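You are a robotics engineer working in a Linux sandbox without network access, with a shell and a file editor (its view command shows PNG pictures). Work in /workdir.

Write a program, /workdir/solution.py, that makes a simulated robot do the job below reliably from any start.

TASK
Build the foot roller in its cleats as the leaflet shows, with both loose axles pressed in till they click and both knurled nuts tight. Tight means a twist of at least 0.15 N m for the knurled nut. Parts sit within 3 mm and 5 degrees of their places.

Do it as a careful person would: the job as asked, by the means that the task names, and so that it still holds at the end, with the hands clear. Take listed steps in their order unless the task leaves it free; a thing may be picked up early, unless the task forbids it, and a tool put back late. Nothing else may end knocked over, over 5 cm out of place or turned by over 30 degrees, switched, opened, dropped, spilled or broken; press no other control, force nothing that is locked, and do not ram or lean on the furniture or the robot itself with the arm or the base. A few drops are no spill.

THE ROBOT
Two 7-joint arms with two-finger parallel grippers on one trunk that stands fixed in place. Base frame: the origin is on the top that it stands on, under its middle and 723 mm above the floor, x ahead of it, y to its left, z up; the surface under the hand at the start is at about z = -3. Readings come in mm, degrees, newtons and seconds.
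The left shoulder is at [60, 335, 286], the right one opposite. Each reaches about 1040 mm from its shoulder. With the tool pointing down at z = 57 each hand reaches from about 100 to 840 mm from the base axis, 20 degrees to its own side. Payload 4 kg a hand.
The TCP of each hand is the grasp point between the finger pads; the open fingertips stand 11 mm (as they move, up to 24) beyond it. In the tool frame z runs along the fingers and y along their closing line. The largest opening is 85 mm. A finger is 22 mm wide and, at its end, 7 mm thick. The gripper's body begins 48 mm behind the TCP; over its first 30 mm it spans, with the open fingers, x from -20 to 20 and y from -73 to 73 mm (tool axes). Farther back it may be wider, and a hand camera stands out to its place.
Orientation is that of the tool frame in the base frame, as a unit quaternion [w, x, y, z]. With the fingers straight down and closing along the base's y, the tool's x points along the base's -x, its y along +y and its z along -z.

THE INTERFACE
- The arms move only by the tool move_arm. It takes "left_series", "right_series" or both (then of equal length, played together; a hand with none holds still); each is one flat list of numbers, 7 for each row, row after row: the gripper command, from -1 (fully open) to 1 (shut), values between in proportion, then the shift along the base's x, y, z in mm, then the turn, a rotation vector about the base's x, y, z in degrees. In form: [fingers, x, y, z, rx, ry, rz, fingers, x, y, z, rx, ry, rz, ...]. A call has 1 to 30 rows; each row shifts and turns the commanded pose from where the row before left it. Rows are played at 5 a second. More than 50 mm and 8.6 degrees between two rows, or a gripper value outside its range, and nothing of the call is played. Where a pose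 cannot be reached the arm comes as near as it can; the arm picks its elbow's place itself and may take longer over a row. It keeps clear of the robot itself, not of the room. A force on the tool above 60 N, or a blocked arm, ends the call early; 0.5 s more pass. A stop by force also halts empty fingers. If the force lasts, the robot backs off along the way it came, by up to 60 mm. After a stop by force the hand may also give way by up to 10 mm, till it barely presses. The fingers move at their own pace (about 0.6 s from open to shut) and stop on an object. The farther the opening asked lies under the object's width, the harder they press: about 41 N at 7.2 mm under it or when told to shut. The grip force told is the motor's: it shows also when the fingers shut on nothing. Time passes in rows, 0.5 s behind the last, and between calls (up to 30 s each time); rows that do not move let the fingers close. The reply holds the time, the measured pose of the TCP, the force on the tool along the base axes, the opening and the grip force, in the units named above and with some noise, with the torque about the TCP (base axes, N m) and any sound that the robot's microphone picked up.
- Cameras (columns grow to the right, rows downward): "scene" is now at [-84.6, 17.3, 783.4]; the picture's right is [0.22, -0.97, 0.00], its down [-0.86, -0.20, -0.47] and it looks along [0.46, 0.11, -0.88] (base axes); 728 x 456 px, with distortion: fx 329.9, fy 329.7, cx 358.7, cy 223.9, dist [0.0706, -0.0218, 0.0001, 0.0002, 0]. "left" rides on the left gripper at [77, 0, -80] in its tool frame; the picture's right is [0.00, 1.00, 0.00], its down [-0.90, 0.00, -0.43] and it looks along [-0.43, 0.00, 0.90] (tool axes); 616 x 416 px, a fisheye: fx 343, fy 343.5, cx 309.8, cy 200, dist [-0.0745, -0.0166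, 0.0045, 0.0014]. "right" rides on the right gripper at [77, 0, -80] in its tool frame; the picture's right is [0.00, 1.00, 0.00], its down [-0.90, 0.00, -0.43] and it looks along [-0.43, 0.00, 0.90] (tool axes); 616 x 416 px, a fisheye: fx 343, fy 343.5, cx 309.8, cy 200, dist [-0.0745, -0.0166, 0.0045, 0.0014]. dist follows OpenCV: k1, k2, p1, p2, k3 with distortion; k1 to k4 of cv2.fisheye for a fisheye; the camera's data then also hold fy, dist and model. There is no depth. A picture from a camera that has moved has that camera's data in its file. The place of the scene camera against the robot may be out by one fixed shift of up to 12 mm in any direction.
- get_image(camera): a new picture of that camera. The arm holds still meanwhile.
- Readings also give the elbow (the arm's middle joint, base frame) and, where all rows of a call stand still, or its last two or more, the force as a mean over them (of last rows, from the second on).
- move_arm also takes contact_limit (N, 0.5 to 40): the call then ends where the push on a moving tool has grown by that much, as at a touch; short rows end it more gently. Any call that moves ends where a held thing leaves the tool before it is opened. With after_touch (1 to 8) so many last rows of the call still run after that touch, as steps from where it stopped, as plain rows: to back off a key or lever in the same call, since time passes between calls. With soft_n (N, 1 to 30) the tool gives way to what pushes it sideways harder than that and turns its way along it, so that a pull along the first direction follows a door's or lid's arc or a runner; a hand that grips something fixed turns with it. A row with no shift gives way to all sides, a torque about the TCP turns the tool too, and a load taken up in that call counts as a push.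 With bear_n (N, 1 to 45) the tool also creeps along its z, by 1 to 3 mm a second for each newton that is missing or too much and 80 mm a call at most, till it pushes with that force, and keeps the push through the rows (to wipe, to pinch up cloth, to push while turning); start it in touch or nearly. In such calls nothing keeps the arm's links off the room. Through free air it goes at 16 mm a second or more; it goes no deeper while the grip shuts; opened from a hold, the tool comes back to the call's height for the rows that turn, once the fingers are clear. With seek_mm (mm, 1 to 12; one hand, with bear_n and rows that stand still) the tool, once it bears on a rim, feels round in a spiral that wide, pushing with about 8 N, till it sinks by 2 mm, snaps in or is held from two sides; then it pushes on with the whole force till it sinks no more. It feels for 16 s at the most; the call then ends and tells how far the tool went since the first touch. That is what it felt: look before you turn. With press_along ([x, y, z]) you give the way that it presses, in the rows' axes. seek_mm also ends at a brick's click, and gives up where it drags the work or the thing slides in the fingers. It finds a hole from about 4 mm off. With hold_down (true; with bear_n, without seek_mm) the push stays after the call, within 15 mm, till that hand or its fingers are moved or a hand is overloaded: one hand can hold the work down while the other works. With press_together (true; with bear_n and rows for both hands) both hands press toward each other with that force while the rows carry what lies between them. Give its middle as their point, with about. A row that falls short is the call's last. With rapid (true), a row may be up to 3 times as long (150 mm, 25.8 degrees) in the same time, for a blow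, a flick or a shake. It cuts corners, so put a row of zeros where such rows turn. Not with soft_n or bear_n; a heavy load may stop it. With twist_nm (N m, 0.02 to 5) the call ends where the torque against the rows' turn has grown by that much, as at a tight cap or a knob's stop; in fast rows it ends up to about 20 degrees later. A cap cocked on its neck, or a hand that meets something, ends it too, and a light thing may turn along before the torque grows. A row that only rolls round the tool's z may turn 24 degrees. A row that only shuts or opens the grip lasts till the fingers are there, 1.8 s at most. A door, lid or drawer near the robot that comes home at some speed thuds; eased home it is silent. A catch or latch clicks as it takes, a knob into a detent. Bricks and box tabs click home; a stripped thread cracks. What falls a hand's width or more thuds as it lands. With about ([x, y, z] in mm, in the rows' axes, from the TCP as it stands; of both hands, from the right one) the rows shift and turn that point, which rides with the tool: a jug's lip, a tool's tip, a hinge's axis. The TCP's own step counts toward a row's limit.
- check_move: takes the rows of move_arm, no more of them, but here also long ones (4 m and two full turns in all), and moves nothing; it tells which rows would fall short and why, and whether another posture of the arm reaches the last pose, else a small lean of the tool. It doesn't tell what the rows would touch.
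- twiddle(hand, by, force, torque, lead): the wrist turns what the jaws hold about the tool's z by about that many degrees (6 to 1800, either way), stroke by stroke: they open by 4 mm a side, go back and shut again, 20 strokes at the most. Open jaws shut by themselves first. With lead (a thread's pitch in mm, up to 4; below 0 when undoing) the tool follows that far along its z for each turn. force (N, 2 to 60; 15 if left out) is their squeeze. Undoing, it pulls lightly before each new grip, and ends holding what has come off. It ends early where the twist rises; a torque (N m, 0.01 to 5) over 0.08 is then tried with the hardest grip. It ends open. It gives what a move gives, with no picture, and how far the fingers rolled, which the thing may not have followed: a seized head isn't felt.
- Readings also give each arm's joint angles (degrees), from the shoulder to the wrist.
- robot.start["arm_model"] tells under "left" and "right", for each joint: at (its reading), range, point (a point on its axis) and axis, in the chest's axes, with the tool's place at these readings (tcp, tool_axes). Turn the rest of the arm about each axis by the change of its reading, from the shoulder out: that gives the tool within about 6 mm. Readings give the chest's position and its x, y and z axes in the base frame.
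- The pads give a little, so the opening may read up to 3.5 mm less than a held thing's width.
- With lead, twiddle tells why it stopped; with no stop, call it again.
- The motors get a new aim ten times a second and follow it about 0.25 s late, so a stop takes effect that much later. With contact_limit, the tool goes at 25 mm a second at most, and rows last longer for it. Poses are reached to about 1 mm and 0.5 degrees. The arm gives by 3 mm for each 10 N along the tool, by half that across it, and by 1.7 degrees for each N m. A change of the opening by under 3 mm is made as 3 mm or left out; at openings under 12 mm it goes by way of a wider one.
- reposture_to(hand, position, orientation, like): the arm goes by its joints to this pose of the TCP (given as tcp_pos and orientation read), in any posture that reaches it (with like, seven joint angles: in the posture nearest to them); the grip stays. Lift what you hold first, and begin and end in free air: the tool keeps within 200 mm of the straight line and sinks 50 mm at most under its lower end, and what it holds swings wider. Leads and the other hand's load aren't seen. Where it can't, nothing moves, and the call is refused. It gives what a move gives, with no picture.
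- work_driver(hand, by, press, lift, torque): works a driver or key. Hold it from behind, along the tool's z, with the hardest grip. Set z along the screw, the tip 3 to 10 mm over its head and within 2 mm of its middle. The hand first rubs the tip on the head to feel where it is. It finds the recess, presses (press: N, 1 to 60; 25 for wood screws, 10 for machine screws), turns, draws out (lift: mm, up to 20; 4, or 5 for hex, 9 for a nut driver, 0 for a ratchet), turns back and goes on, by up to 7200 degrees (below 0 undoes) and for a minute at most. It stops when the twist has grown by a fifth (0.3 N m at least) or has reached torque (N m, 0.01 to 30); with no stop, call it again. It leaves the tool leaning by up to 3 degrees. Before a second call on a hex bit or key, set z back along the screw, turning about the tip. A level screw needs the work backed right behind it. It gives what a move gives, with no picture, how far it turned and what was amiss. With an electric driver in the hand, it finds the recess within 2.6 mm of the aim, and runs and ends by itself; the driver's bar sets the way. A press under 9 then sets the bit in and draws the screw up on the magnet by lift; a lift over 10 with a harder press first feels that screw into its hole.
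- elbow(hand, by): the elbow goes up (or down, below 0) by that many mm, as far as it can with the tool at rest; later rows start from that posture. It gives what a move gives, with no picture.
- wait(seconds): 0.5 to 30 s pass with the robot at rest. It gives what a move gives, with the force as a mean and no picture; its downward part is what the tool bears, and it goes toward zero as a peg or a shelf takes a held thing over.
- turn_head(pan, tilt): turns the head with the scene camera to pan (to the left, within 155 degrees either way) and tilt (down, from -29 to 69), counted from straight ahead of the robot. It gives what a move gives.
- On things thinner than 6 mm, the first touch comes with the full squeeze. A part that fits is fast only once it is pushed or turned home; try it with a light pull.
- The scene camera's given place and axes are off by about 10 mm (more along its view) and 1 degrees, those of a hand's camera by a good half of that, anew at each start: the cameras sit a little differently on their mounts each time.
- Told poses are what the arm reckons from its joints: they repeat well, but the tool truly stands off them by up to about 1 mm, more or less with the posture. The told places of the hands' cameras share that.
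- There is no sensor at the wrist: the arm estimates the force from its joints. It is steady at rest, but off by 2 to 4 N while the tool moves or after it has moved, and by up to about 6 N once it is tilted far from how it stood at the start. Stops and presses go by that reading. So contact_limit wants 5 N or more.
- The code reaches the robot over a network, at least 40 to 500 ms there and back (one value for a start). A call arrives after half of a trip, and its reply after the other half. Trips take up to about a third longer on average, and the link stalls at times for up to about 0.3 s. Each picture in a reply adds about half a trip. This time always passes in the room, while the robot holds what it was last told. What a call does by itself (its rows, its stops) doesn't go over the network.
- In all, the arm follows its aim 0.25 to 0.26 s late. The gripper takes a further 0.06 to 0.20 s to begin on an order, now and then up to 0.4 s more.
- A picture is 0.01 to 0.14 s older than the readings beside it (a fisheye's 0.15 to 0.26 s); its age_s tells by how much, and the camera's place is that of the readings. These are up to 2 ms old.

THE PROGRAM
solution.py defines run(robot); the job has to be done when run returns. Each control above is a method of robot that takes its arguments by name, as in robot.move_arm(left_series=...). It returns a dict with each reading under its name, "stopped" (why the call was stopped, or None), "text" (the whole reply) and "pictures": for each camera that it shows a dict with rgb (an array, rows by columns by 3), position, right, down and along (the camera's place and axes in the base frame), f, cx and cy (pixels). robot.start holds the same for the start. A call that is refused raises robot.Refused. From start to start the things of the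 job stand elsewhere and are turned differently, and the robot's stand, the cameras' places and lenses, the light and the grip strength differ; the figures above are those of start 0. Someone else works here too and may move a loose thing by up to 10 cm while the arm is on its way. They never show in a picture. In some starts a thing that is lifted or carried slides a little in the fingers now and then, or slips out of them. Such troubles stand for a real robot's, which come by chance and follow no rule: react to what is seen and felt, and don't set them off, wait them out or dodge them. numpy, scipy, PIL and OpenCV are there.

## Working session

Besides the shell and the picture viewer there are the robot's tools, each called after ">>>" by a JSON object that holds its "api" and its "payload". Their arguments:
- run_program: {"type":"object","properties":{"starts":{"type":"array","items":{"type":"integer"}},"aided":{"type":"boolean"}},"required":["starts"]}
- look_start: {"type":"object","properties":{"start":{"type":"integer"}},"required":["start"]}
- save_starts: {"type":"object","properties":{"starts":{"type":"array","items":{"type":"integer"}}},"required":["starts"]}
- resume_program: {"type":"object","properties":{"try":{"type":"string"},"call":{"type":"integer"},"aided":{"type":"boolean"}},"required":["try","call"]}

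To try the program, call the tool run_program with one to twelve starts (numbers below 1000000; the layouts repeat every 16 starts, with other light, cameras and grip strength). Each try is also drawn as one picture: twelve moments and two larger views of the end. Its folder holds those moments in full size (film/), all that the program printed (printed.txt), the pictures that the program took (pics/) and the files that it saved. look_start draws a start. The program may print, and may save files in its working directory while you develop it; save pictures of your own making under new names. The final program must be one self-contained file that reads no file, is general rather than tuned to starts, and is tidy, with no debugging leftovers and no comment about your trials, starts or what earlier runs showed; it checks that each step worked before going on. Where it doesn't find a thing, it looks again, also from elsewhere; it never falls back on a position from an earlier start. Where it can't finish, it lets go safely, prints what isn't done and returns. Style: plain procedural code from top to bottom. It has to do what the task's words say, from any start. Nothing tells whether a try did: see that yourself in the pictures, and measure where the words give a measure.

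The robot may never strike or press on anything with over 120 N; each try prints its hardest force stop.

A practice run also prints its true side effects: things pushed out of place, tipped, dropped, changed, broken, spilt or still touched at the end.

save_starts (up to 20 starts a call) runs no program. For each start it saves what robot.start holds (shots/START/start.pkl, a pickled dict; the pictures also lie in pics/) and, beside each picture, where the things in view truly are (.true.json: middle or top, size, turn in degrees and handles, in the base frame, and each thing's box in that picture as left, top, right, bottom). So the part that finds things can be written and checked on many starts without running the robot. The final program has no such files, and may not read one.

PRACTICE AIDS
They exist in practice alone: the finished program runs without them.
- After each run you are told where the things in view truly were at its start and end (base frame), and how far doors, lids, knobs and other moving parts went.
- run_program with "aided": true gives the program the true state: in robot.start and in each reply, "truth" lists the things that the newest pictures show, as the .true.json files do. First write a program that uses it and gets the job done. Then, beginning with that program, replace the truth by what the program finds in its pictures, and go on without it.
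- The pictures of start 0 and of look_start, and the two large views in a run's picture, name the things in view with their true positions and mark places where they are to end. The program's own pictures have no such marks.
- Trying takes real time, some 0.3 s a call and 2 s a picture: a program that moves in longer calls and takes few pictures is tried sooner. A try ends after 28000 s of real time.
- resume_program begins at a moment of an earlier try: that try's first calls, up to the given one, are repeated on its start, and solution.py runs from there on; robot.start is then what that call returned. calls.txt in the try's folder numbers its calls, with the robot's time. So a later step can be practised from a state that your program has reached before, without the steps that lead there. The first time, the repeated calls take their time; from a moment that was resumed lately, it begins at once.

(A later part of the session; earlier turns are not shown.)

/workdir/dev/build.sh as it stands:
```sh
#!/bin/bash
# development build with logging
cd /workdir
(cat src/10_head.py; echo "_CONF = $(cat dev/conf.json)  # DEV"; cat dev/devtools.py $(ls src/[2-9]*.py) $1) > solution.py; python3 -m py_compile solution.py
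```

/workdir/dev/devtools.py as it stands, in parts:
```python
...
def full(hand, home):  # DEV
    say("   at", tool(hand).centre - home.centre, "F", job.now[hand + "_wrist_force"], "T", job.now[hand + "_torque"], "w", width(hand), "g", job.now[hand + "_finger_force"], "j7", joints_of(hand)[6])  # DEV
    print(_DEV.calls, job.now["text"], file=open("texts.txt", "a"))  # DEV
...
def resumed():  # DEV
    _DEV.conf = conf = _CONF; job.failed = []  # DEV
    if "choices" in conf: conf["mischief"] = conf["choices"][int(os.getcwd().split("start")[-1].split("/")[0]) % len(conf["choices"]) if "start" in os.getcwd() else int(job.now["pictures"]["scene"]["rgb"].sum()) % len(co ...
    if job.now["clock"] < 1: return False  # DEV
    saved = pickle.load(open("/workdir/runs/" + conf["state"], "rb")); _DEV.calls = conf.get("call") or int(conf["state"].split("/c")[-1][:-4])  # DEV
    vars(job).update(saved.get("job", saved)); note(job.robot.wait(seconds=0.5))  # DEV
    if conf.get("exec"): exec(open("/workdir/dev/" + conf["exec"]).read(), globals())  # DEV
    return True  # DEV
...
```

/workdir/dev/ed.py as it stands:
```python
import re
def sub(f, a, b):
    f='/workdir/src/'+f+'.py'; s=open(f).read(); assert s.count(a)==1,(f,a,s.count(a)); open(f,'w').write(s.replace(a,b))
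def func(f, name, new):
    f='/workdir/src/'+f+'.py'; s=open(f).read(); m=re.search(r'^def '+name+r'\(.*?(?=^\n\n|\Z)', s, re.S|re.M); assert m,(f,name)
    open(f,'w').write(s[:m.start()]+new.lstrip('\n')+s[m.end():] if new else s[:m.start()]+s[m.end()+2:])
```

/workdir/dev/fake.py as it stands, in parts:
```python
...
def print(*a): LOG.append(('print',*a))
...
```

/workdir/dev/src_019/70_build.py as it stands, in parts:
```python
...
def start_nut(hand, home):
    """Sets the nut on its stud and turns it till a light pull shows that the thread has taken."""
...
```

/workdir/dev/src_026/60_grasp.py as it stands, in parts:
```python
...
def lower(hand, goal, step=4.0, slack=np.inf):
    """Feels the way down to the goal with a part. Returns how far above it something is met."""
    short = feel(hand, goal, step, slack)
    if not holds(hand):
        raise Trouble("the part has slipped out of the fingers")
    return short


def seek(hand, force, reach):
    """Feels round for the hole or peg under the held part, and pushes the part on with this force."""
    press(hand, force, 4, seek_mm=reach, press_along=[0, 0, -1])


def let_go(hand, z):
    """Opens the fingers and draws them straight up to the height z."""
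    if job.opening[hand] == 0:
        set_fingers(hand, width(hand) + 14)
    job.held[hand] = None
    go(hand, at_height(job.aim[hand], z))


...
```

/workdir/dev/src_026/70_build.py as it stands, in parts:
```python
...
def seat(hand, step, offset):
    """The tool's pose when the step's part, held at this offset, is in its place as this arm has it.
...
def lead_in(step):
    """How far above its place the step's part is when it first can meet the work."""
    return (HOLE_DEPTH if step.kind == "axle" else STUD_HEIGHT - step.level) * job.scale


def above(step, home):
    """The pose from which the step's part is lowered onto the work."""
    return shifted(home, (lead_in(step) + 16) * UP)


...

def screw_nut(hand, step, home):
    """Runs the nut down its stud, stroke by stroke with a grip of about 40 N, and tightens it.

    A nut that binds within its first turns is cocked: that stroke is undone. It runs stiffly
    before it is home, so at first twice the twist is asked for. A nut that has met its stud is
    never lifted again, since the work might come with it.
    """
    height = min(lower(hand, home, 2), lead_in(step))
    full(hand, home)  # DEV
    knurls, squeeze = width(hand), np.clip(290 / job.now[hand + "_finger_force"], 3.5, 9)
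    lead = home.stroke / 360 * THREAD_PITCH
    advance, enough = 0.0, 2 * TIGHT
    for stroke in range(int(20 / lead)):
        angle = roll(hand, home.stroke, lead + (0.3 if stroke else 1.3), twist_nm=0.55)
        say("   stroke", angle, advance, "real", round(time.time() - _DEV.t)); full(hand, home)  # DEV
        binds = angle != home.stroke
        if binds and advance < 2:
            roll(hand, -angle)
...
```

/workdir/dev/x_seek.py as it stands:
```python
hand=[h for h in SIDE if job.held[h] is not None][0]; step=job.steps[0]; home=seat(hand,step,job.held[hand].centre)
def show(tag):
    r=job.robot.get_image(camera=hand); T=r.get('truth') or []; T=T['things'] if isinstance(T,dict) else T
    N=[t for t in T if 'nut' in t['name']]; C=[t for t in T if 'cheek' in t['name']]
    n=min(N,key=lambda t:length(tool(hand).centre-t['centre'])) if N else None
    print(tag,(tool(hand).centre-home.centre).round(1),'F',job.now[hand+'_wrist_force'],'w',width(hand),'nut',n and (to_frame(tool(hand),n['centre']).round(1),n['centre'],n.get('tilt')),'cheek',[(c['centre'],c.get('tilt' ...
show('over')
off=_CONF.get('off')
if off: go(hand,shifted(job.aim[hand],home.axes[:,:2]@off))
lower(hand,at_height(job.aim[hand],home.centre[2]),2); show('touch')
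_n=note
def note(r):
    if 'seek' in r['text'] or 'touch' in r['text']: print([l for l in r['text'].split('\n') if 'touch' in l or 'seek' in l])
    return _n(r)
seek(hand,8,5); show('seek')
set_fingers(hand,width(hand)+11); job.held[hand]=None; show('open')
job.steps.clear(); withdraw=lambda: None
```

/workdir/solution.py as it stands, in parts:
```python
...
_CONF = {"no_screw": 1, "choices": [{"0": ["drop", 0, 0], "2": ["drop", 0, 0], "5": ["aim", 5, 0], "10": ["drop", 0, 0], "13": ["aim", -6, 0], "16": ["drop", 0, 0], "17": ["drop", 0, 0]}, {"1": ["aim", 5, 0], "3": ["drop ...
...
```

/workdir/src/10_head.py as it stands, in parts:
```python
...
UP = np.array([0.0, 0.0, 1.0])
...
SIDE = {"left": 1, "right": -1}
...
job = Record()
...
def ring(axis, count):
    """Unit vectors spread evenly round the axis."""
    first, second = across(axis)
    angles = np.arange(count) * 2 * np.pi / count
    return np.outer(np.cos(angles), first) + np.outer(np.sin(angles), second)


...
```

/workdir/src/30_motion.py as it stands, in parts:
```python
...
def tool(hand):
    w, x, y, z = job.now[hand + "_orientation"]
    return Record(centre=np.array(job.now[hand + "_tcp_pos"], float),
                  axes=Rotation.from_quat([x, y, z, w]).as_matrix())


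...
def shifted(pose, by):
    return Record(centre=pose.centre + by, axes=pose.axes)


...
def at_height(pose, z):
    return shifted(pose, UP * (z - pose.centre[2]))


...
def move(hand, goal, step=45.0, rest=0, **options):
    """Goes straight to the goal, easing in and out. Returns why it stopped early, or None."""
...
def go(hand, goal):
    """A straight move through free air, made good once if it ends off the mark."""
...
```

View /workdir/v/a.png

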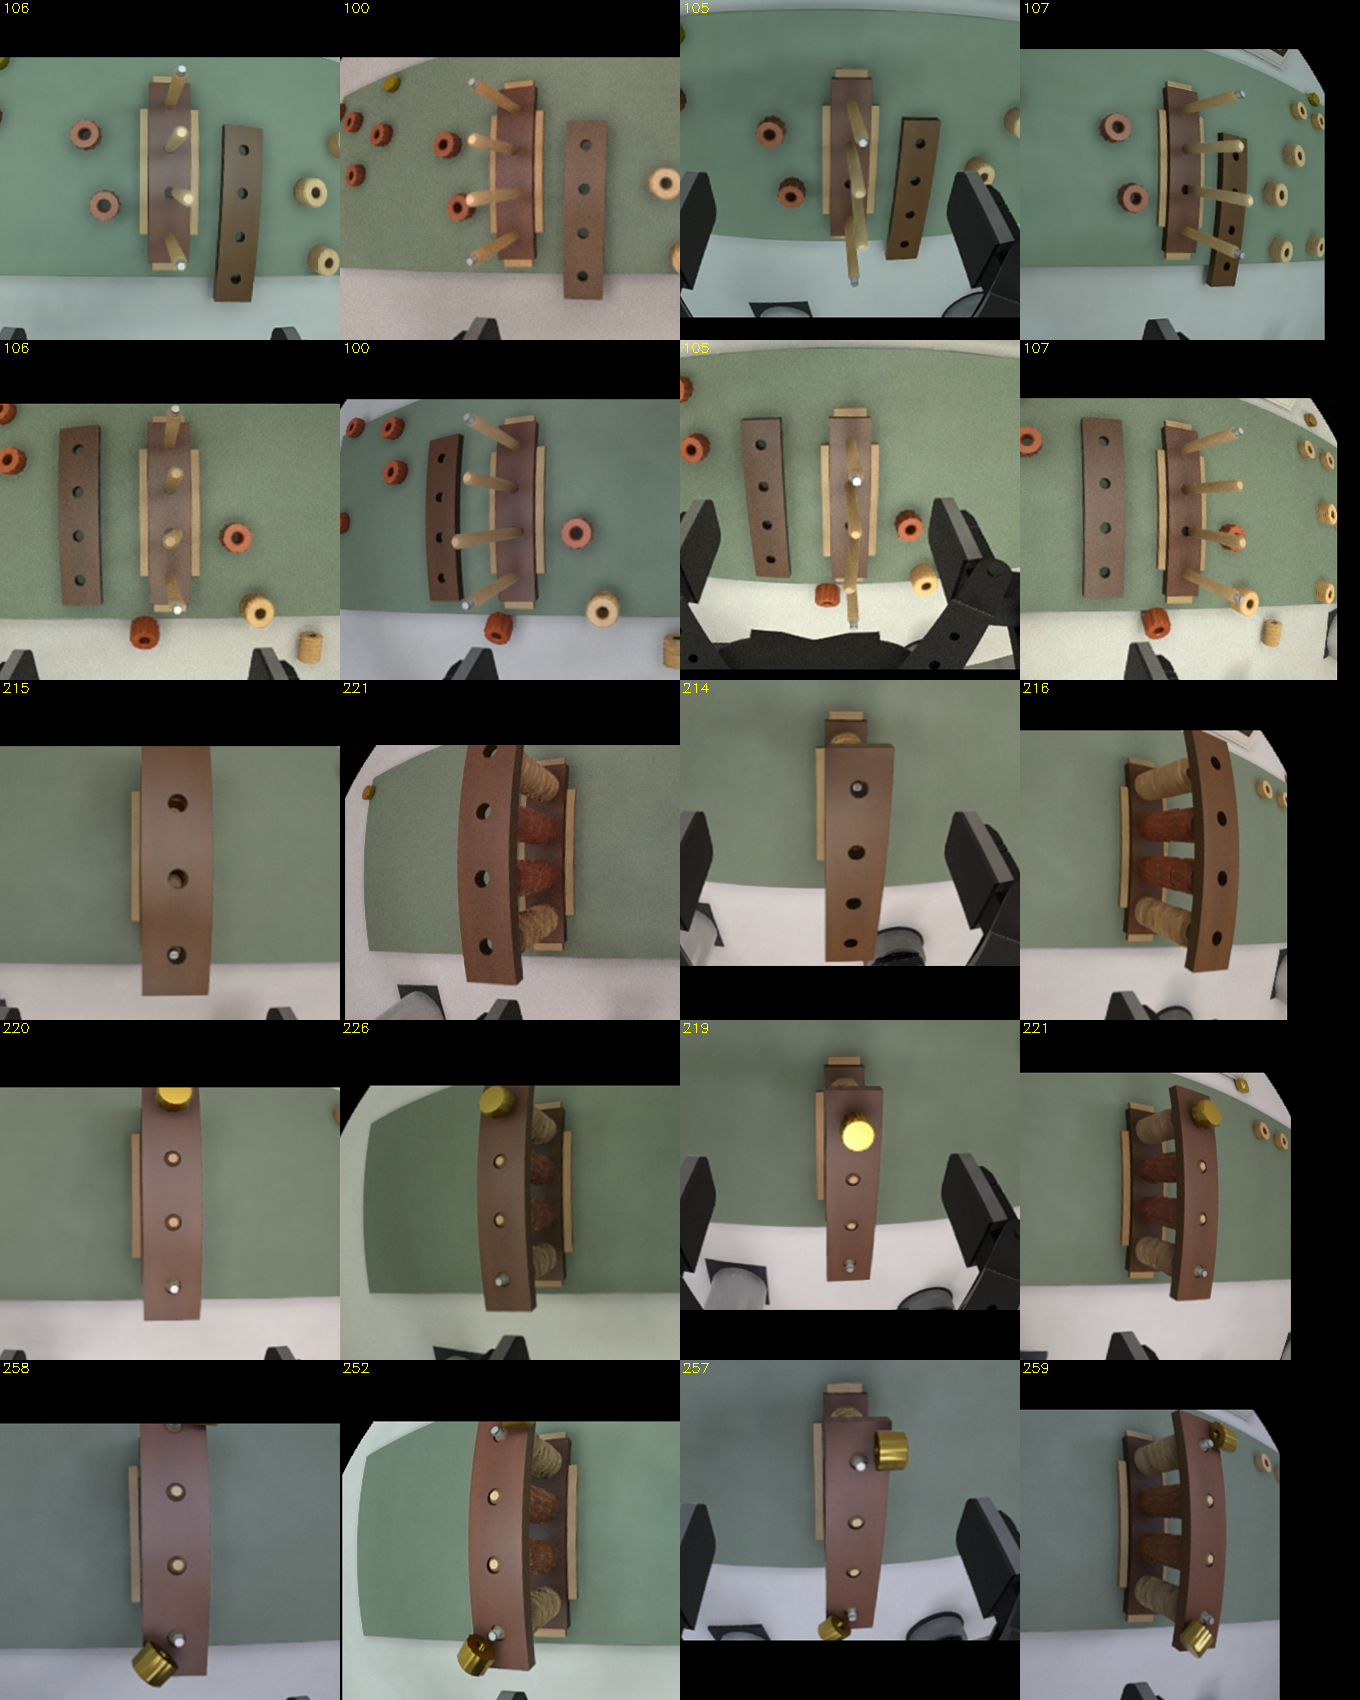

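```bash
cd /workdir && cat runs/025_start30/printed.txt | cut -c1-400; ls runs/026_start41/c8*.pkl runs/024_start62/c6*.pkl; grep -E "^84[2-6] " runs/026_start41/trace.txt | cut -c1-200;  grep -E "^ *84[2-6]\b" runs/026_start41/calls.txt | cut -c1-160; python3 dev/slides.py 02 2>&1 | tail -30; cat dev/slides.py
```

```text
over [-0.2 -0.1 25.9] F [-0.2, -1.5, 0.1] w 26.7 nut None cheek [([334.0, 12.0, 144.0], 0)] None None
touch [ 0.2  0.3 11.9] F [0.8, 0.9, -0.6] w 26.7 nut None cheek [([334.0, 12.0, 144.0], 0)] None stopped in row 11 (right hand): the force on the tool change
['the right tool went since the first touch: [-2.8, 4.8, -0.8]']
seek [-3.1  4.9 11. ] F [2.8, 0.2, 0.9] w 26.7 nut None cheek [([334.0, 11.0, 144.0], 0)] None None
open [-3.2  5.   9.8] F [1.6, -1.1, -1.4] w 38.0 nut None cheek [([334.0, 12.0, 144.0], 0)] None None
runs/024_start62/c606.pkl
runs/024_start62/c609.pkl
runs/024_start62/c666.pkl
runs/026_start41/c825.pkl
runs/026_start41/c835.pkl
runs/026_start41/c844.pkl
runs/026_start41/c847.pkl
runs/026_start41/c874.pkl
runs/026_start41/c877.pkl
842 1894.8 real 2809 move_arm {} left [522.3, 456.9, 21.6] [0.6, -1.1, 1.3] [0.26, 0.17, 0.08] 27.3 [-16.8, 44.7, -1.9, 99.4, 2.3, 36.2, 115.8] None
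843 1896.6 real 2818 move_arm {} left [522.6, 456.5, 76.8] [0.7, 0.8, 0.3] [-0.15, 0.14, -0.11] 27.3 [-17.3, 38.9, -2.8, 97.5, 2.4, 43.8, 115.6] None
844 1910.8 real 2837 reposture_to {'hand': 'left'} left [423.6, 81.5, 198.6] [0.8, -0.9, -0.6] [0.18, 0.23, -0.03] 27.3 [35.1, 23.9, 1.3, 97.2, -0.7, 58.8, -142.9] None
845 1913.8 real 2849 move_arm {'contact_limit': 8.5} left [423.4, 81.8, 184.5] [1.7, 0.6, 1.9] [-0.23, 0.27, -0.03] 27.3 [35.2, 24.9, 1.5, 98.6, -0.8, 56.4, -142.9] stopped in row 10 (left hand): the 
846 1915.5 real 2862 move_arm {} left [423.4, 81.8, 184.4] [1.9, 0.6, 1.5] [-0.27, 0.27, -0.02] 41.6 [35.2, 24.9, 1.5, 98.6, -0.8, 56.4, -142.9] None
842 1894.8 s move_arm
843 1896.6 s move_arm
844 1910.8 s reposture_to
845 1913.8 s move_arm
846 1915.5 s move_arm
020_start10 109 A cheek [-0.1  0.1 18.5] [ 0.6 -0.3 -0.5] 0 2
020_start11 76 A fluted [-0.3 -0.3 19.6] [-1.6  0.4 -1. ] 0 2
020_start13 35 A fluted [ 0.4  0.7 19.4] [-0.4 -0.7 -2.6] 0 0
020_start13 94 A cheek [-0.2  0.1 17.8] [ 0.7  0.5 -0.4] 0 2
020_start15 60 A fluted [ 0.1 -0.7 18.4] [-0.1  1.4  0.7] 0 0
020_start15 93 A cheek [-0.4  0.6 17. ] [-0.5  0.4  0.1] 0 2
020_start5 119 A cheek [ 0.2 -0.3 16.8] [-0.9  0.3  6.8] 0 0
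020_start7 91 A grooved [ 1.1 -1.2 21.3] [ 0.2  1.1 -1. ] 0 0
020_start8 91 A cheek [-0.1  0.3 18. ] [-0.7 -0.1 -0.8] 0 2
020_start9 84 A cheek [ 0.3 -0.1 18.2] [-0.5  0.4 -0.9] 0 3
exec(open('dev/lab.py').read())
for d in sorted(glob.glob('runs/'+sys.argv[1]+'*')):
    r=os.path.basename(d); M=metas(r); o=[]
    for a,b in zip(M,M[1:]):
        if a['tag'][:2]=='A ' and b['tag'][:2]=='B ' and a['truth']:
            def near(m):
                t=min(m['truth'],key=lambda t:length(m['tool'].centre+20*m['tool'].axes[:,2]-t['centre'])); return to_frame(m['tool'],t['centre']),t['tilt']
            (pa,ta),(pb,tb)=near(a),near(b)
            if length(pb)<60 and (length(pa-pb)>1.5 or abs(ta-tb)>1): print(r,a['n'],a['tag'],pa.round(1),(pb-pa).round(1),ta,tb)
```

```bash
cd /workdir && python3 - <<'EOF'
s=open('dev/devtools.py').read()
s=s.replace('''    if conf.get("exec"):''','''    job.mount = {h: np.r_[m, np.zeros(5)][:11] for h, m in job.mount.items()}  # DEV
    if conf.get("exec"):''')
open('dev/devtools.py','w').write(s)
EOF
echo '{"state":"026_start41/c844.pkl","exec":"x_seek.py"}' > dev/conf.json; dev/build.sh
```

```text
(no output)
```

>>> {"api": "resume_program", "payload": {"try": "026_start41", "call": 844, "aided": true}}

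```text
start 41: the program ran to its end; ended at 1939 s after 9 calls; force stops 0; side effects: none; picture: runs/027_start41/film.png
truly, at the start (base frame, mm): fluted roller middle [365.0, 433.0, 19.0], turned -102.0 degrees; fluted roller middle [450.0, 164.0, 19.0], turned -176.0 degrees; fluted roller middle [416.0, 228.0, 19.0], turned 162.0 degrees; fluted roller middle [460.0, 412.0, 19.0], turned 82.0 degrees; fluted roller middle [333.0, 165.0, 19.0], turned 168.0 degrees; fluted roller middle [488.0, 262.0, 19.0], turned 158.0 degrees; fluted roller middle [586.0, 320.0, 19.0], turned 162.0 degrees; fluted roller middle [594.0, 455.0, 9.0], turned 157.0 degrees; grooved roller middle [203.0, -157.0, 23.0], turned -106.0 degrees; grooved roller middle [197.0, -236.0, 23.0], turned -11.0 degrees; grooved roller middle [131.0, -115.0, 9.0], turned -116.0 degrees; grooved roller middle [396.0, -428.0, 9.0], turned 174.0 degrees; grooved roller middle [284.0, -285.0, 23.0], turned -148.0 degrees; grooved roller middle [220.0, -374.0, 9.0], turned -9.0 degrees; drilled cheek middle [369.0, -53.0, 13.0], turned 177.0 degrees; wooden axle middle [424.0, -187.0, 73.0], turned -102.0 degrees
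truly, at the end (base frame, mm): fluted roller middle [321.0, 105.0, 87.0], turned -101.0 degrees; fluted roller middle [372.0, 95.0, 34.0], turned 157.0 degrees; fluted roller middle [321.0, 107.0, 34.0], turned -143.0 degrees; fluted roller middle [371.0, 95.0, 87.0], turned 83.0 degrees; fluted roller middle [372.0, 95.0, 61.0], turned 170.0 degrees; fluted roller middle [322.0, 106.0, 61.0], turned 171.0 degrees; grooved roller middle [421.0, 84.0, 39.0], turned -107.0 degrees; grooved roller middle [421.0, 85.0, 74.0], turned 166.0 degrees; grooved roller middle [272.0, 117.0, 74.0], turned 126.0 degrees; grooved roller middle [272.0, 117.0, 109.0], turned -52.0 degrees; grooved roller middle [272.0, 117.0, 39.0], turned -153.0 degrees; grooved roller middle [422.0, 84.0, 109.0], turned 162.0 degrees; drilled cheek middle [346.0, 101.0, 135.0], turned 167.0 degrees; wooden axle middle [322.0, 106.0, 77.0], turned -102.0 degrees; wooden axle middle [372.0, 95.0, 77.0], turned -102.0 degrees; knurled nut middle [421.0, 84.0, 159.0], turned -44.0 degrees
over [ 0.7 -0.  25.6] F [0.8, -0.8, -0.7] w 27.3 nut None cheek [([347.0, 101.0, 135.0], 0)] None None
touch [ 0.2  0.1 11.1] F [2.2, 0.2, 2.2] w 27.3 nut None cheek [([347.0, 101.0, 135.0], 0)] None stopped in row 11 (left hand): the force on the tool changed
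['the left tool went since the first touch: [-2.6, 3.4, -5.0]']
seek [-1.7  3.6  6.3] F [5.0, -2.3, 2.1] w 27.3 nut None cheek [([346.0, 101.0, 135.0], 0)] None None
open [-1.7  3.6  6.2] F [1.8, -0.2, 0.7] w 38.3 nut None cheek [([346.0, 101.0, 135.0], 0)] None None
```

```bash
cd /workdir && cat > /tmp/e.py <<'EOF'
exec(open('/workdir/dev/ed.py').read())
sub('70_build','''def screw_nut(hand, step, home):
    """Runs the nut down its stud, stroke by stroke with a grip of about 40 N, and tightens it.

    A nut that binds within its first turns is cocked: that stroke is undone. It runs stiffly
    before it is home, so at first twice the twist is asked for. A nut that has met its stud is
    never lifted again, since the work might come with it.
    """
    height = min(lower(hand, home, 2), lead_in(step))
    full(hand, home)  # DEV
''','''def start_nut(hand, step, home):
    """Lowers the nut onto its stud's thread. Returns how far above its place that is.

    If it lands on the stud's end the hand feels round, and home is moved to where the nut sinks.
    It is never lifted again, since the work might come with it.
    """
    height = lower(hand, home, 2)
    full(hand, home)  # DEV
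    if height > lead_in(step) + 0.3:
        landed = tool(hand)
        seek(hand, 8, 6)
        full(hand, home)  # DEV
        way = tool(hand).centre - landed.centre
        if way[2] < -2:
            home.centre, height = home.centre + way * [0.8, 0.8, 0], height + way[2]
        move(hand, shifted(home, height * UP), 3)
        full(hand, home)  # DEV
    return min(height, lead_in(step))


def screw_nut(hand, step, home):
    """Runs the nut down its stud, stroke by stroke with a grip of about 40 N, and tightens it.

    A nut that binds within its first turns is cocked: that stroke is undone. It runs stiffly
    before it is home, so at first twice the twist is asked for.
    """
    height = start_nut(hand, step, home)
''')
EOF
python3 /tmp/e.py; cat > dev/x_nut.py <<'EOF'
hand=[h for h in SIDE if job.held[h] is not None][0]; step=job.steps[0]; home=seat(hand,step,job.held[hand].centre)
off=_CONF.get('off')
if off: home.centre=home.centre+[*off,0]; go(hand,above(step,home))
try: screw_nut(hand,step,home)
except Trouble as t: print('TROUBLE',t)
let_go(hand,home.centre[2]+60); print(job.faults)
job.steps.clear(); withdraw=lambda: None
EOF
echo '{"state":"026_start41/c844.pkl","exec":"x_nut.py"}' > dev/conf.json; dev/build.sh
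```

```text
(no output)
```

>>> {"api": "resume_program", "payload": {"try": "026_start41", "call": 844}}

```text
start 41: the program ran to its end; ended at 2034 s after 45 calls; force stops 0; side effects: none; picture: runs/028_start41/film.png
truly, at the start (base frame, mm): fluted roller middle [365.0, 433.0, 19.0], turned -102.0 degrees; fluted roller middle [450.0, 164.0, 19.0], turned -176.0 degrees; fluted roller middle [416.0, 228.0, 19.0], turned 162.0 degrees; fluted roller middle [460.0, 412.0, 19.0], turned 82.0 degrees; fluted roller middle [333.0, 165.0, 19.0], turned 168.0 degrees; fluted roller middle [488.0, 262.0, 19.0], turned 158.0 degrees; fluted roller middle [586.0, 320.0, 19.0], turned 162.0 degrees; fluted roller middle [594.0, 455.0, 9.0], turned 157.0 degrees; grooved roller middle [203.0, -157.0, 23.0], turned -106.0 degrees; grooved roller middle [197.0, -236.0, 23.0], turned -11.0 degrees; grooved roller middle [131.0, -115.0, 9.0], turned -116.0 degrees; grooved roller middle [396.0, -428.0, 9.0], turned 174.0 degrees; grooved roller middle [284.0, -285.0, 23.0], turned -148.0 degrees; grooved roller middle [220.0, -374.0, 9.0], turned -9.0 degrees; drilled cheek middle [369.0, -53.0, 13.0], turned 177.0 degrees; wooden axle middle [424.0, -187.0, 73.0], turned -102.0 degrees
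truly, at the end (base frame, mm): fluted roller middle [321.0, 106.0, 87.0], turned -100.0 degrees; fluted roller middle [371.0, 96.0, 34.0], turned 157.0 degrees; fluted roller middle [321.0, 107.0, 34.0], turned -144.0 degrees; fluted roller middle [371.0, 95.0, 87.0], turned 83.0 degrees; fluted roller middle [371.0, 95.0, 61.0], turned 170.0 degrees; fluted roller middle [321.0, 107.0, 61.0], turned 171.0 degrees; grooved roller middle [420.0, 84.0, 39.0], turned -107.0 degrees; grooved roller middle [420.0, 84.0, 74.0], turned 167.0 degrees; grooved roller middle [271.0, 118.0, 74.0], turned 128.0 degrees; grooved roller middle [271.0, 118.0, 39.0], turned -154.0 degrees; drilled cheek middle [346.0, 101.0, 135.0], turned 167.0 degrees; knurled nut middle [421.0, 84.0, 153.0], turned -130.0 degrees; knurled nut middle [474.0, -306.0, 2.0], turned 59.0 degrees; foot roller frame middle [346.0, 101.0, 80.0], turned -13.0 degrees; foot roller work board middle [365.0, 47.0, 11.0], turned -102.0 degrees; foot roller leaflet middle [640.0, -28.0, 124.0], turned -101.0 degrees
[]
```

```bash
cd /workdir && cut -c1-220 runs/028_start41/log.txt
```

```text
[1915 c846 v0]       ! {'stopped': 'stopped in row 11 (left hand): touch'}
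[1915 c846 v0]    at [ 0.15  0.16 11.27] F [0.4, 0.5, 2.6] T [-0.14, 0.2, -0.07] w 27.3 g 79.0 j7 -142.9
[1933 c847 v0]       ! {'the left tool went since the first touch': [-2.1, 5.6, -4.9]}
[1934 c848 v0]    at [-1.35  5.66  6.57] F [6.7, -3.4, 1.8] T [-0.19, 0.21, -0.1] w 27.3 g 79.0 j7 -142.4
[1935 c849 v0]    at [-0.15  0.96  6.47] F [6.7, -2.6, 1.8] T [-0.11, 0.21, -0.11] w 27.3 g 78.3 j7 -141.8
[1940 c850 v0]    stroke 288.0 0.0 real 282
[1940 c850 v0]    at [-2.55  1.26  4.67] F [2.1, -1.4, 3.5] T [-0.16, 0.1, -0.01] w 27.3 g 78.9 j7 89.8
[1954 c855 v0]    stroke 288.0 1.0 real 377
[1954 c855 v0]    at [-3.15  2.86  2.47] F [-2.9, -0.6, 0.2] T [-0.15, -0.15, -0.22] w 26.5 g 18.6 j7 95.9
[1967 c860 v0]    stroke 288.0 2.0 real 508
[1967 c860 v0]    at [-2.65  2.16  1.67] F [-0.6, 0.1, -0.2] T [-0.32, 0.11, -0.21] w 26.5 g 22.6 j7 93.4
[1980 c865 v0]    stroke 288.0 3.0 real 641
[1980 c865 v0]    at [-3.75  2.36  0.67] F [-1.4, -0.9, 1.9] T [-0.05, 0.25, -0.07] w 27.3 g 30.5 j7 95.5
[1994 c870 v0]    stroke 288.0 4.0 real 752
[1994 c870 v0]    at [-4.85  2.86  0.17] F [-3.8, 0.0, 1.5] T [0.19, 0.46, -0.01] w 26.7 g 21.6 j7 95.4
[2008 c875 v0]    stroke 288.0 5.0 real 881
[2008 c875 v0]    at [-3.75  2.76 -0.53] F [-2.9, 0.2, 4.3] T [-0.11, 0.12, -0.25] w 26.5 g 20.6 j7 94.9
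[2022 c880 v0]       ! {'stopped': 'stopped in row 12 (left hand): the torque grew by the amount asked'}
[2022 c880 v0]    stroke 260.82 6.0 real 1034
[2022 c880 v0]    at [-2.95  2.56 -1.93] F [2.4, 0.3, 0.7] T [0.1, 0.45, -0.18] w 27.3 g 21.9 j7 78.4
[2032 c888 v0]       twists [-6 11  5  0  8 42 95] idle -0.19 borne 1.14
[2034 c889 v0] DONE 0 left
```

```bash
cd /workdir && cat > /tmp/e.py <<'EOF'
exec(open('/workdir/dev/ed.py').read())
func('70_build','start_nut','''
def start_nut(hand, step, home):
    """Lowers the nut onto its stud's thread, and moves home to there. Returns how far it has yet to go.

    A nut that lands on the stud's end is offered again a little aside. For that it is only
    eased off, never lifted, since the work might come with it.
    """
    middle, height = home.centre, None
    for aside in (0, *2 * ring(UP, 6), *4 * ring(UP, 12), 0):
        home.centre = middle + aside
        if height is not None:
            move(hand, at_height(job.aim[hand], middle[2] + height + 1.5), 3)
            move(hand, shifted(home, (height + 1.5) * UP), 3)
        height = min(lower(hand, home, 2), lead_in(step) + 4)
        full(hand, home)  # DEV
        if height < lead_in(step) + 0.3:
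            break
    return min(height, lead_in(step))
''')
EOF
python3 /tmp/e.py; cat > dev/x_nut.py <<'EOF'
hand=[h for h in SIDE if job.held[h] is not None][0]; step=job.steps[0]; home=seat(hand,step,job.held[hand].centre); c0=home.centre
off=_CONF.get('off')
if off: home.centre=home.centre+[*off,0]; go(hand,above(step,home))
try: (start_nut if _CONF.get('no_screw') else screw_nut)(hand,step,home)
except Trouble as t: print('TROUBLE',t)
let_go(hand,home.centre[2]+60); print(job.faults,home.centre-c0); print(open('log.txt').read())
job.steps.clear(); withdraw=lambda: None
EOF
echo '{"state":"026_start41/c844.pkl","exec":"x_nut.py","no_screw":1}' > dev/conf.json; dev/build.sh
```

```text
(no output)
```

>>> {"api": "resume_program", "payload": {"try": "026_start41", "call": 844}}

```text
start 41: the program ran to its end; ended at 1923 s after 7 calls; force stops 0; side effects: none; picture: runs/029_start41/film.png
truly, at the start (base frame, mm): fluted roller middle [365.0, 433.0, 19.0], turned -102.0 degrees; fluted roller middle [450.0, 164.0, 19.0], turned -176.0 degrees; fluted roller middle [416.0, 228.0, 19.0], turned 162.0 degrees; fluted roller middle [460.0, 412.0, 19.0], turned 82.0 degrees; fluted roller middle [333.0, 165.0, 19.0], turned 168.0 degrees; fluted roller middle [488.0, 262.0, 19.0], turned 158.0 degrees; fluted roller middle [586.0, 320.0, 19.0], turned 162.0 degrees; fluted roller middle [594.0, 455.0, 9.0], turned 157.0 degrees; grooved roller middle [203.0, -157.0, 23.0], turned -106.0 degrees; grooved roller middle [197.0, -236.0, 23.0], turned -11.0 degrees; grooved roller middle [131.0, -115.0, 9.0], turned -116.0 degrees; grooved roller middle [396.0, -428.0, 9.0], turned 174.0 degrees; grooved roller middle [284.0, -285.0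, 23.0], turned -148.0 degrees; grooved roller middle [220.0, -374.0, 9.0], turned -9.0 degrees; drilled cheek middle [369.0, -53.0, 13.0], turned 177.0 degrees; wooden axle middle [424.0, -187.0, 73.0], turned -102.0 degrees
truly, at the end (base frame, mm): fluted roller middle [323.0, 105.0, 87.0], turned -101.0 degrees; fluted roller middle [373.0, 95.0, 34.0], turned 156.0 degrees; fluted roller middle [323.0, 106.0, 34.0], turned -144.0 degrees; fluted roller middle [373.0, 94.0, 87.0], turned 82.0 degrees; fluted roller middle [373.0, 95.0, 61.0], turned 169.0 degrees; fluted roller middle [324.0, 105.0, 61.0], turned 170.0 degrees; grooved roller middle [422.0, 83.0, 39.0], turned -107.0 degrees; grooved roller middle [422.0, 84.0, 74.0], turned 166.0 degrees; grooved roller middle [274.0, 116.0, 74.0], turned 126.0 degrees; grooved roller middle [274.0, 117.0, 39.0], turned -154.0 degrees; drilled cheek middle [348.0, 100.0, 135.0], turned 167.0 degrees; knurled nut middle [423.0, 84.0, 159.0], turned -44.0 degrees; knurled nut middle [474.0, -306.0, 2.0], turned 59.0 degrees; foot roller frame middle [348.0, 100.0, 80.0], turned -13.0 degrees; foot roller work board middle [366.0, 47.0, 11.0], turned -102.0 degrees; foot roller leaflet middle [640.0, -28.0, 124.0], turned -101.0 degrees
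[] [0. 2. 0.]
[1915 c846 v0]       ! {'stopped': 'stopped in row 11 (left hand): touch'}
[1915 c846 v0]    at [ 0.15  0.16 11.27] F [0.4, 0.5, 2.6] T [-0.14, 0.2, -0.07] w 27.3 g 79.0 j7 -142.9
[1920 c849 v0]       ! {'stopped': 'stopped in row 7 (left hand): touch'}
[1920 c849 v0]    at [-0.45  0.96  6.47] F [-1.0, 1.2, 0.5] T [-0.05, -0.02, 0.15] w 27.3 g 79.0 j7 -142.7
```

```bash
cd /workdir && echo '{"state":"026_start41/c844.pkl","exec":"x_nut.py","off":[-2.5,6]}' > dev/conf.json; dev/build.sh
```

```text
(no output)
```

>>> {"api": "resume_program", "payload": {"try": "026_start41", "call": 844}}

```text
start 41: the program ran to its end; ended at 2042 s after 65 calls; force stops 0; side effects: none; picture: runs/030_start41/film.png
truly, at the start (base frame, mm): fluted roller middle [365.0, 433.0, 19.0], turned -102.0 degrees; fluted roller middle [450.0, 164.0, 19.0], turned -176.0 degrees; fluted roller middle [416.0, 228.0, 19.0], turned 162.0 degrees; fluted roller middle [460.0, 412.0, 19.0], turned 82.0 degrees; fluted roller middle [333.0, 165.0, 19.0], turned 168.0 degrees; fluted roller middle [488.0, 262.0, 19.0], turned 158.0 degrees; fluted roller middle [586.0, 320.0, 19.0], turned 162.0 degrees; fluted roller middle [594.0, 455.0, 9.0], turned 157.0 degrees; grooved roller middle [203.0, -157.0, 23.0], turned -106.0 degrees; grooved roller middle [197.0, -236.0, 23.0], turned -11.0 degrees; grooved roller middle [131.0, -115.0, 9.0], turned -116.0 degrees; grooved roller middle [396.0, -428.0, 9.0], turned 174.0 degrees; grooved roller middle [284.0, -285.0, 23.0], turned -148.0 degrees; grooved roller middle [220.0, -374.0, 9.0], turned -9.0 degrees; drilled cheek middle [369.0, -53.0, 13.0], turned 177.0 degrees; wooden axle middle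 [424.0, -187.0, 73.0], turned -102.0 degrees
truly, at the end (base frame, mm): fluted roller middle [322.0, 107.0, 87.0], turned -101.0 degrees; fluted roller middle [372.0, 95.0, 34.0], turned 157.0 degrees; fluted roller middle [322.0, 107.0, 34.0], turned -145.0 degrees; fluted roller middle [371.0, 96.0, 87.0], turned 83.0 degrees; fluted roller middle [371.0, 95.0, 61.0], turned 170.0 degrees; fluted roller middle [322.0, 106.0, 61.0], turned 170.0 degrees; grooved roller middle [421.0, 83.0, 39.0], turned -107.0 degrees; grooved roller middle [421.0, 84.0, 74.0], turned 166.0 degrees; grooved roller middle [272.0, 118.0, 74.0], turned 125.0 degrees; grooved roller middle [272.0, 118.0, 39.0], turned -154.0 degrees; drilled cheek middle [347.0, 101.0, 135.0], turned 167.0 degrees; knurled nut middle [422.0, 84.0, 153.0], turned -131.0 degrees; knurled nut middle [474.0, -306.0, 2.0], turned 59.0 degrees; foot roller frame middle [347.0, 101.0, 80.0], turned -13.0 degrees; foot roller work board middle [365.0, 47.0, 11.0], turned -102.0 degrees; foot roller leaflet middle [640.0, -28.0, 124.0], turned -101.0 degrees
[] [-2.5  4.   0. ]
[1916 c847 v0]       ! {'stopped': 'stopped in row 11 (left hand): touch'}
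[1916 c847 v0]    at [ 0.75 -0.04 11.37] F [1.7, -0.3, 2.1] T [0.03, 0.27, -0.03] w 27.3 g 78.9 j7 -142.3
[1920 c850 v0]       ! {'stopped': 'stopped in row 5 (left hand): touch'}
[1920 c850 v0]    at [ 0.85 -0.04 11.07] F [0.9, 0.8, 0.6] T [0.02, 0.13, 0.01] w 27.3 g 78.8 j7 -142.0
[1925 c853 v0]       ! {'stopped': 'stopped in row 5 (left hand): touch'}
[1925 c853 v0]    at [ 1.08 -0.04 11.27] F [0.8, -0.2, 1.6] T [0.07, -0.03, -0.07] w 27.3 g 78.6 j7 -142.0
[1929 c856 v0]       ! {'stopped': 'stopped in row 5 (left hand): touch'}
[1929 c856 v0]    at [ 0.88 -0.04 11.47] F [0.5, 1.9, 2.7] T [-0.31, 0.13, -0.23] w 27.3 g 79.0 j7 -142.2
[1933 c859 v0]       ! {'stopped': 'stopped in row 7 (left hand): touch'}
[1933 c859 v0]    at [ 0.75 -0.44  6.17] F [0.7, -0.5, 1.0] T [-0.09, -0.02, -0.04] w 27.3 g 78.5 j7 -142.5
[1938 c860 v0]    stroke 288.0 0.0 real 208
[1938 c860 v0]    at [-0.65  0.86  4.47] F [-1.6, -0.5, 2.5] T [0.12, 0.11, -0.16] w 27.3 g 79.0 j7 90.0
[1954 c865 v0]    stroke 288.0 1.0 real 345
[1954 c865 v0]    at [-0.35  0.46  3.27] F [-1.9, 0.1, 0.8] T [0.02, 0.19, -0.04] w 26.5 g 19.0 j7 95.6
[1968 c870 v0]    stroke 288.0 2.0 real 462
[1968 c870 v0]    at [-0.45  0.66  2.37] F [-3.6, -0.1, 0.3] T [-0.1, 0.04, -0.06] w 27.3 g 30.2 j7 94.1
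[1981 c875 v0]    stroke 288.0 3.0 real 566
[1981 c875 v0]    at [-0.35  0.56  1.67] F [-4.3, 1.4, 1.5] T [-0.06, -0.11, -0.11] w 26.5 g 17.0 j7 91.1
[1994 c880 v0]    stroke 288.0 4.0 real 677
[1994 c880 v0]    at [0.05 0.46 1.27] F [-3.6, -1.9, -0.2] T [0.03, 0.01, -0.19] w 27.3 g 30.0 j7 93.0
[2007 c885 v0]    stroke 288.0 5.0 real 788
[2007 c885 v0]    at [-0.75  0.46  0.57] F [-2.7, 0.3, 2.8] T [-0.16, 0.48, -0.03] w 27.3 g 24.1 j7 94.8
[2019 c890 v0]       ! {'stopped': 'stopped in row 9 (left hand): the torque grew by the amount asked'}
[2019 c890 v0]    stroke 179.88 6.0 real 888
[2019 c890 v0]    at [-0.15 -0.14 -0.23] F [0.1, 1.6, 1.2] T [-0.05, 0.3, -0.15] w 27.3 g 28.7 j7 16.7
[2039 c907 v0]       twists [-4 13 13 13 12  4 -3 -1  3 -1 -1 -1 -2  8 65 88] idle -0.1 borne 0.98
[2041 c908 v0]    off the mark [ 0.9  -0.8   1.07] [ 0.04 -0.44  0.15]
```

```bash
cd /workdir && echo '{"state":"024_start62/c606.pkl","exec":"x_nut.py"}' > dev/conf.json; dev/build.sh
```

```text
(no output)
```

>>> {"api": "resume_program", "payload": {"try": "024_start62", "call": 606}}

```text
start 62: the program ran to its end; ended at 1598 s after 206 calls; force stops 0; side effects: none; picture: runs/031_start62/film.png
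truly, at the start (base frame, mm): fluted roller middle [498.0, 266.0, 27.0], turned -122.0 degrees; fluted roller middle [368.0, 327.0, 27.0], turned -80.0 degrees; fluted roller middle [245.0, 410.0, 20.0], turned 138.0 degrees; fluted roller middle [507.0, 373.0, 27.0], turned 58.0 degrees; fluted roller middle [364.0, 206.0, 27.0], turned 116.0 degrees; fluted roller middle [386.0, 386.0, 27.0], turned 50.0 degrees; fluted roller middle [449.0, 338.0, 27.0], turned -94.0 degrees; fluted roller middle [442.0, 188.0, 27.0], turned 15.0 degrees; grooved roller middle [224.0, -246.0, 31.0], turned -13.0 degrees; grooved roller middle [200.0, -93.0, 31.0], turned 85.0 degrees; grooved roller middle [204.0, -374.0, 31.0], turned -156.0 degrees; grooved roller middle [369.0, -421.0, 31.0], turned 90.0 degrees; grooved roller middle [386.0, -165.0, 31.0], turned -97.0 degrees; grooved roller middle [424.0, -505.0, 17.0], turned 2.0 degrees; drilled cheek middle [340.0, 116.0, 21.0], turned -4.0 degrees; wooden axle middle [456.0, -264.0, 82.0], turned -94.0 degrees
truly, at the end (base frame, mm): fluted roller middle [360.0, 11.0, 69.0], turned -111.0 degrees; fluted roller middle [309.0, 14.0, 69.0], turned -77.0 degrees; fluted roller middle [309.0, 15.0, 123.0], turned -63.0 degrees; fluted roller middle [360.0, 11.0, 123.0], turned 69.0 degrees; fluted roller middle [360.0, 10.0, 43.0], turned 114.0 degrees; fluted roller middle [309.0, 14.0, 96.0], turned 51.0 degrees; fluted roller middle [360.0, 11.0, 96.0], turned -53.0 degrees; fluted roller middle [309.0, 14.0, 43.0], turned 15.0 degrees; grooved roller middle [412.0, 7.0, 83.0], turned -4.0 degrees; grooved roller middle [411.0, 7.0, 47.0], turned 82.0 degrees; grooved roller middle [412.0, 7.0, 119.0], turned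 145.0 degrees; grooved roller middle [257.0, 18.0, 83.0], turned 104.0 degrees; grooved roller middle [257.0, 18.0, 47.0], turned -101.0 degrees; grooved roller middle [257.0, 18.0, 119.0], turned -71.0 degrees; drilled cheek middle [335.0, 12.0, 144.0], turned -4.0 degrees; wooden axle middle [360.0, 10.0, 86.0], turned -94.0 degrees
.25 12.4 ] F [-1.2, -4.5, 4.6] T [0.51, -0.22, 0.01] w 27.1 g 43.0 j7 -101.0
[1377 c671 v0]    stroke 288.0 1.0 real 2354
[1377 c671 v0]    at [-0.21  0.15  7.6 ] F [1.6, -3.6, 1.8] T [0.71, 0.27, 0.1] w 27.6 g 42.2 j7 -98.0
[1390 c676 v0]    stroke 288.0 2.0 real 2443
[1390 c676 v0]    at [-0.11  0.25  6.6 ] F [-0.5, -4.1, 1.9] T [0.57, 0.07, 0.01] w 27.1 g 33.4 j7 -99.0
[1403 c681 v0]    stroke 288.0 3.0 real 2540
[1403 c681 v0]    at [-0.11  1.15  6.  ] F [-1.0, -5.2, 0.0] T [0.8, -0.11, 0.01] w 27.6 g 42.1 j7 -98.3
[1417 c686 v0]    stroke 288.0 4.0 real 2636
[1417 c686 v0]    at [-0.21 -0.05  4.9 ] F [-1.7, -3.4, 0.8] T [0.44, -0.19, 0.0] w 27.6 g 41.4 j7 -99.1
[1430 c691 v0]    stroke 288.0 5.0 real 2726
[1430 c691 v0]    at [-0.41  0.45  3.7 ] F [-1.3, -3.4, 2.6] T [0.6, -0.09, 0.11] w 26.9 g 33.8 j7 -100.6
[1443 c696 v0]    stroke 288.0 6.0 real 2830
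[1443 c696 v0]    at [-0.11 -0.25  2.7 ] F [-0.2, -3.6, 0.7] T [0.39, -0.05, 0.02] w 27.6 g 42.6 j7 -98.9
[1456 c701 v0]    stroke 288.0 7.0 real 2923
[1456 c701 v0]    at [-0.11 -0.05  2.2 ] F [-0.8, -3.7, 1.2] T [0.62, -0.16, -0.01] w 26.9 g 34.1 j7 -100.5
[1469 c706 v0]    stroke 288.0 8.0 real 3023
[1469 c706 v0]    at [-0.41  0.65  1.1 ] F [-2.1, -3.5, 2.7] T [0.44, -0.27, 0.0] w 27.6 g 41.6 j7 -99.3
[1484 c711 v0]    stroke 288.0 9.0 real 3130
[1484 c711 v0]    at [-0.61  0.65  0.8 ] F [-4.1, -2.8, 1.6] T [0.43, -0.15, 0.56] w 27.1 g 39.3 j7 -98.2
[1494 c716 v0]       ! {'stopped': 'stopped in row 2 (right hand): the torque grew by the amount asked'}
[1494 c716 v0]    stroke 19.9 10.0 real 3173
[1494 c716 v0]    at [-1.41  0.65  0.1 ] F [-2.8, -3.4, 0.7] T [0.78, -0.4, -0.09] w 27.6 g 42.4 j7 88.5
[1522 c745 v0]       twists [-9 25 25 25 15 19 14 16 12 25 29 24 21 21 18 15 14 11 11  3  3 -5 -6 -4  1  4  8 13] idle -0.03 borne 0.32
[1528 c749 v0]       ! {'stopped': 'stopped in row 2 (right hand): the torque grew by the amount asked'}
[1528 c749 v0]    stroke 18.4 10.07 real 3494
[1528 c749 v0]    at [-0.61 -0.35 -0.6 ] F [0.6, -1.5, 2.3] T [0.39, 0.06, -0.08] w 27.6 g 42.3 j7 90.0
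[1556 c778 v0]       twists [-8 17 27 27 26 25 25 27 24 21 20 20 20 21 25 18 20 19 20 18 15 12 12  6  6  3  5  9] idle 0.0 borne 0.27
[1569 c782 v0]    stroke 288.0 10.13 real 3932
[1569 c782 v0]    at [-0.51  0.25 -0.2 ] F [-5.3, -5.3, 1.4] T [0.72, -0.3, 0.59] w 26.9 g 41.3 j7 -96.0
[1597 c811 v0]       twists [58 62 61 61 57 57 57 53 51 47 42 39 38 31 31 26 24 15 14  9  5  4  5 -1  0 -1  5  5] idle -0.01 borne 0.63
```

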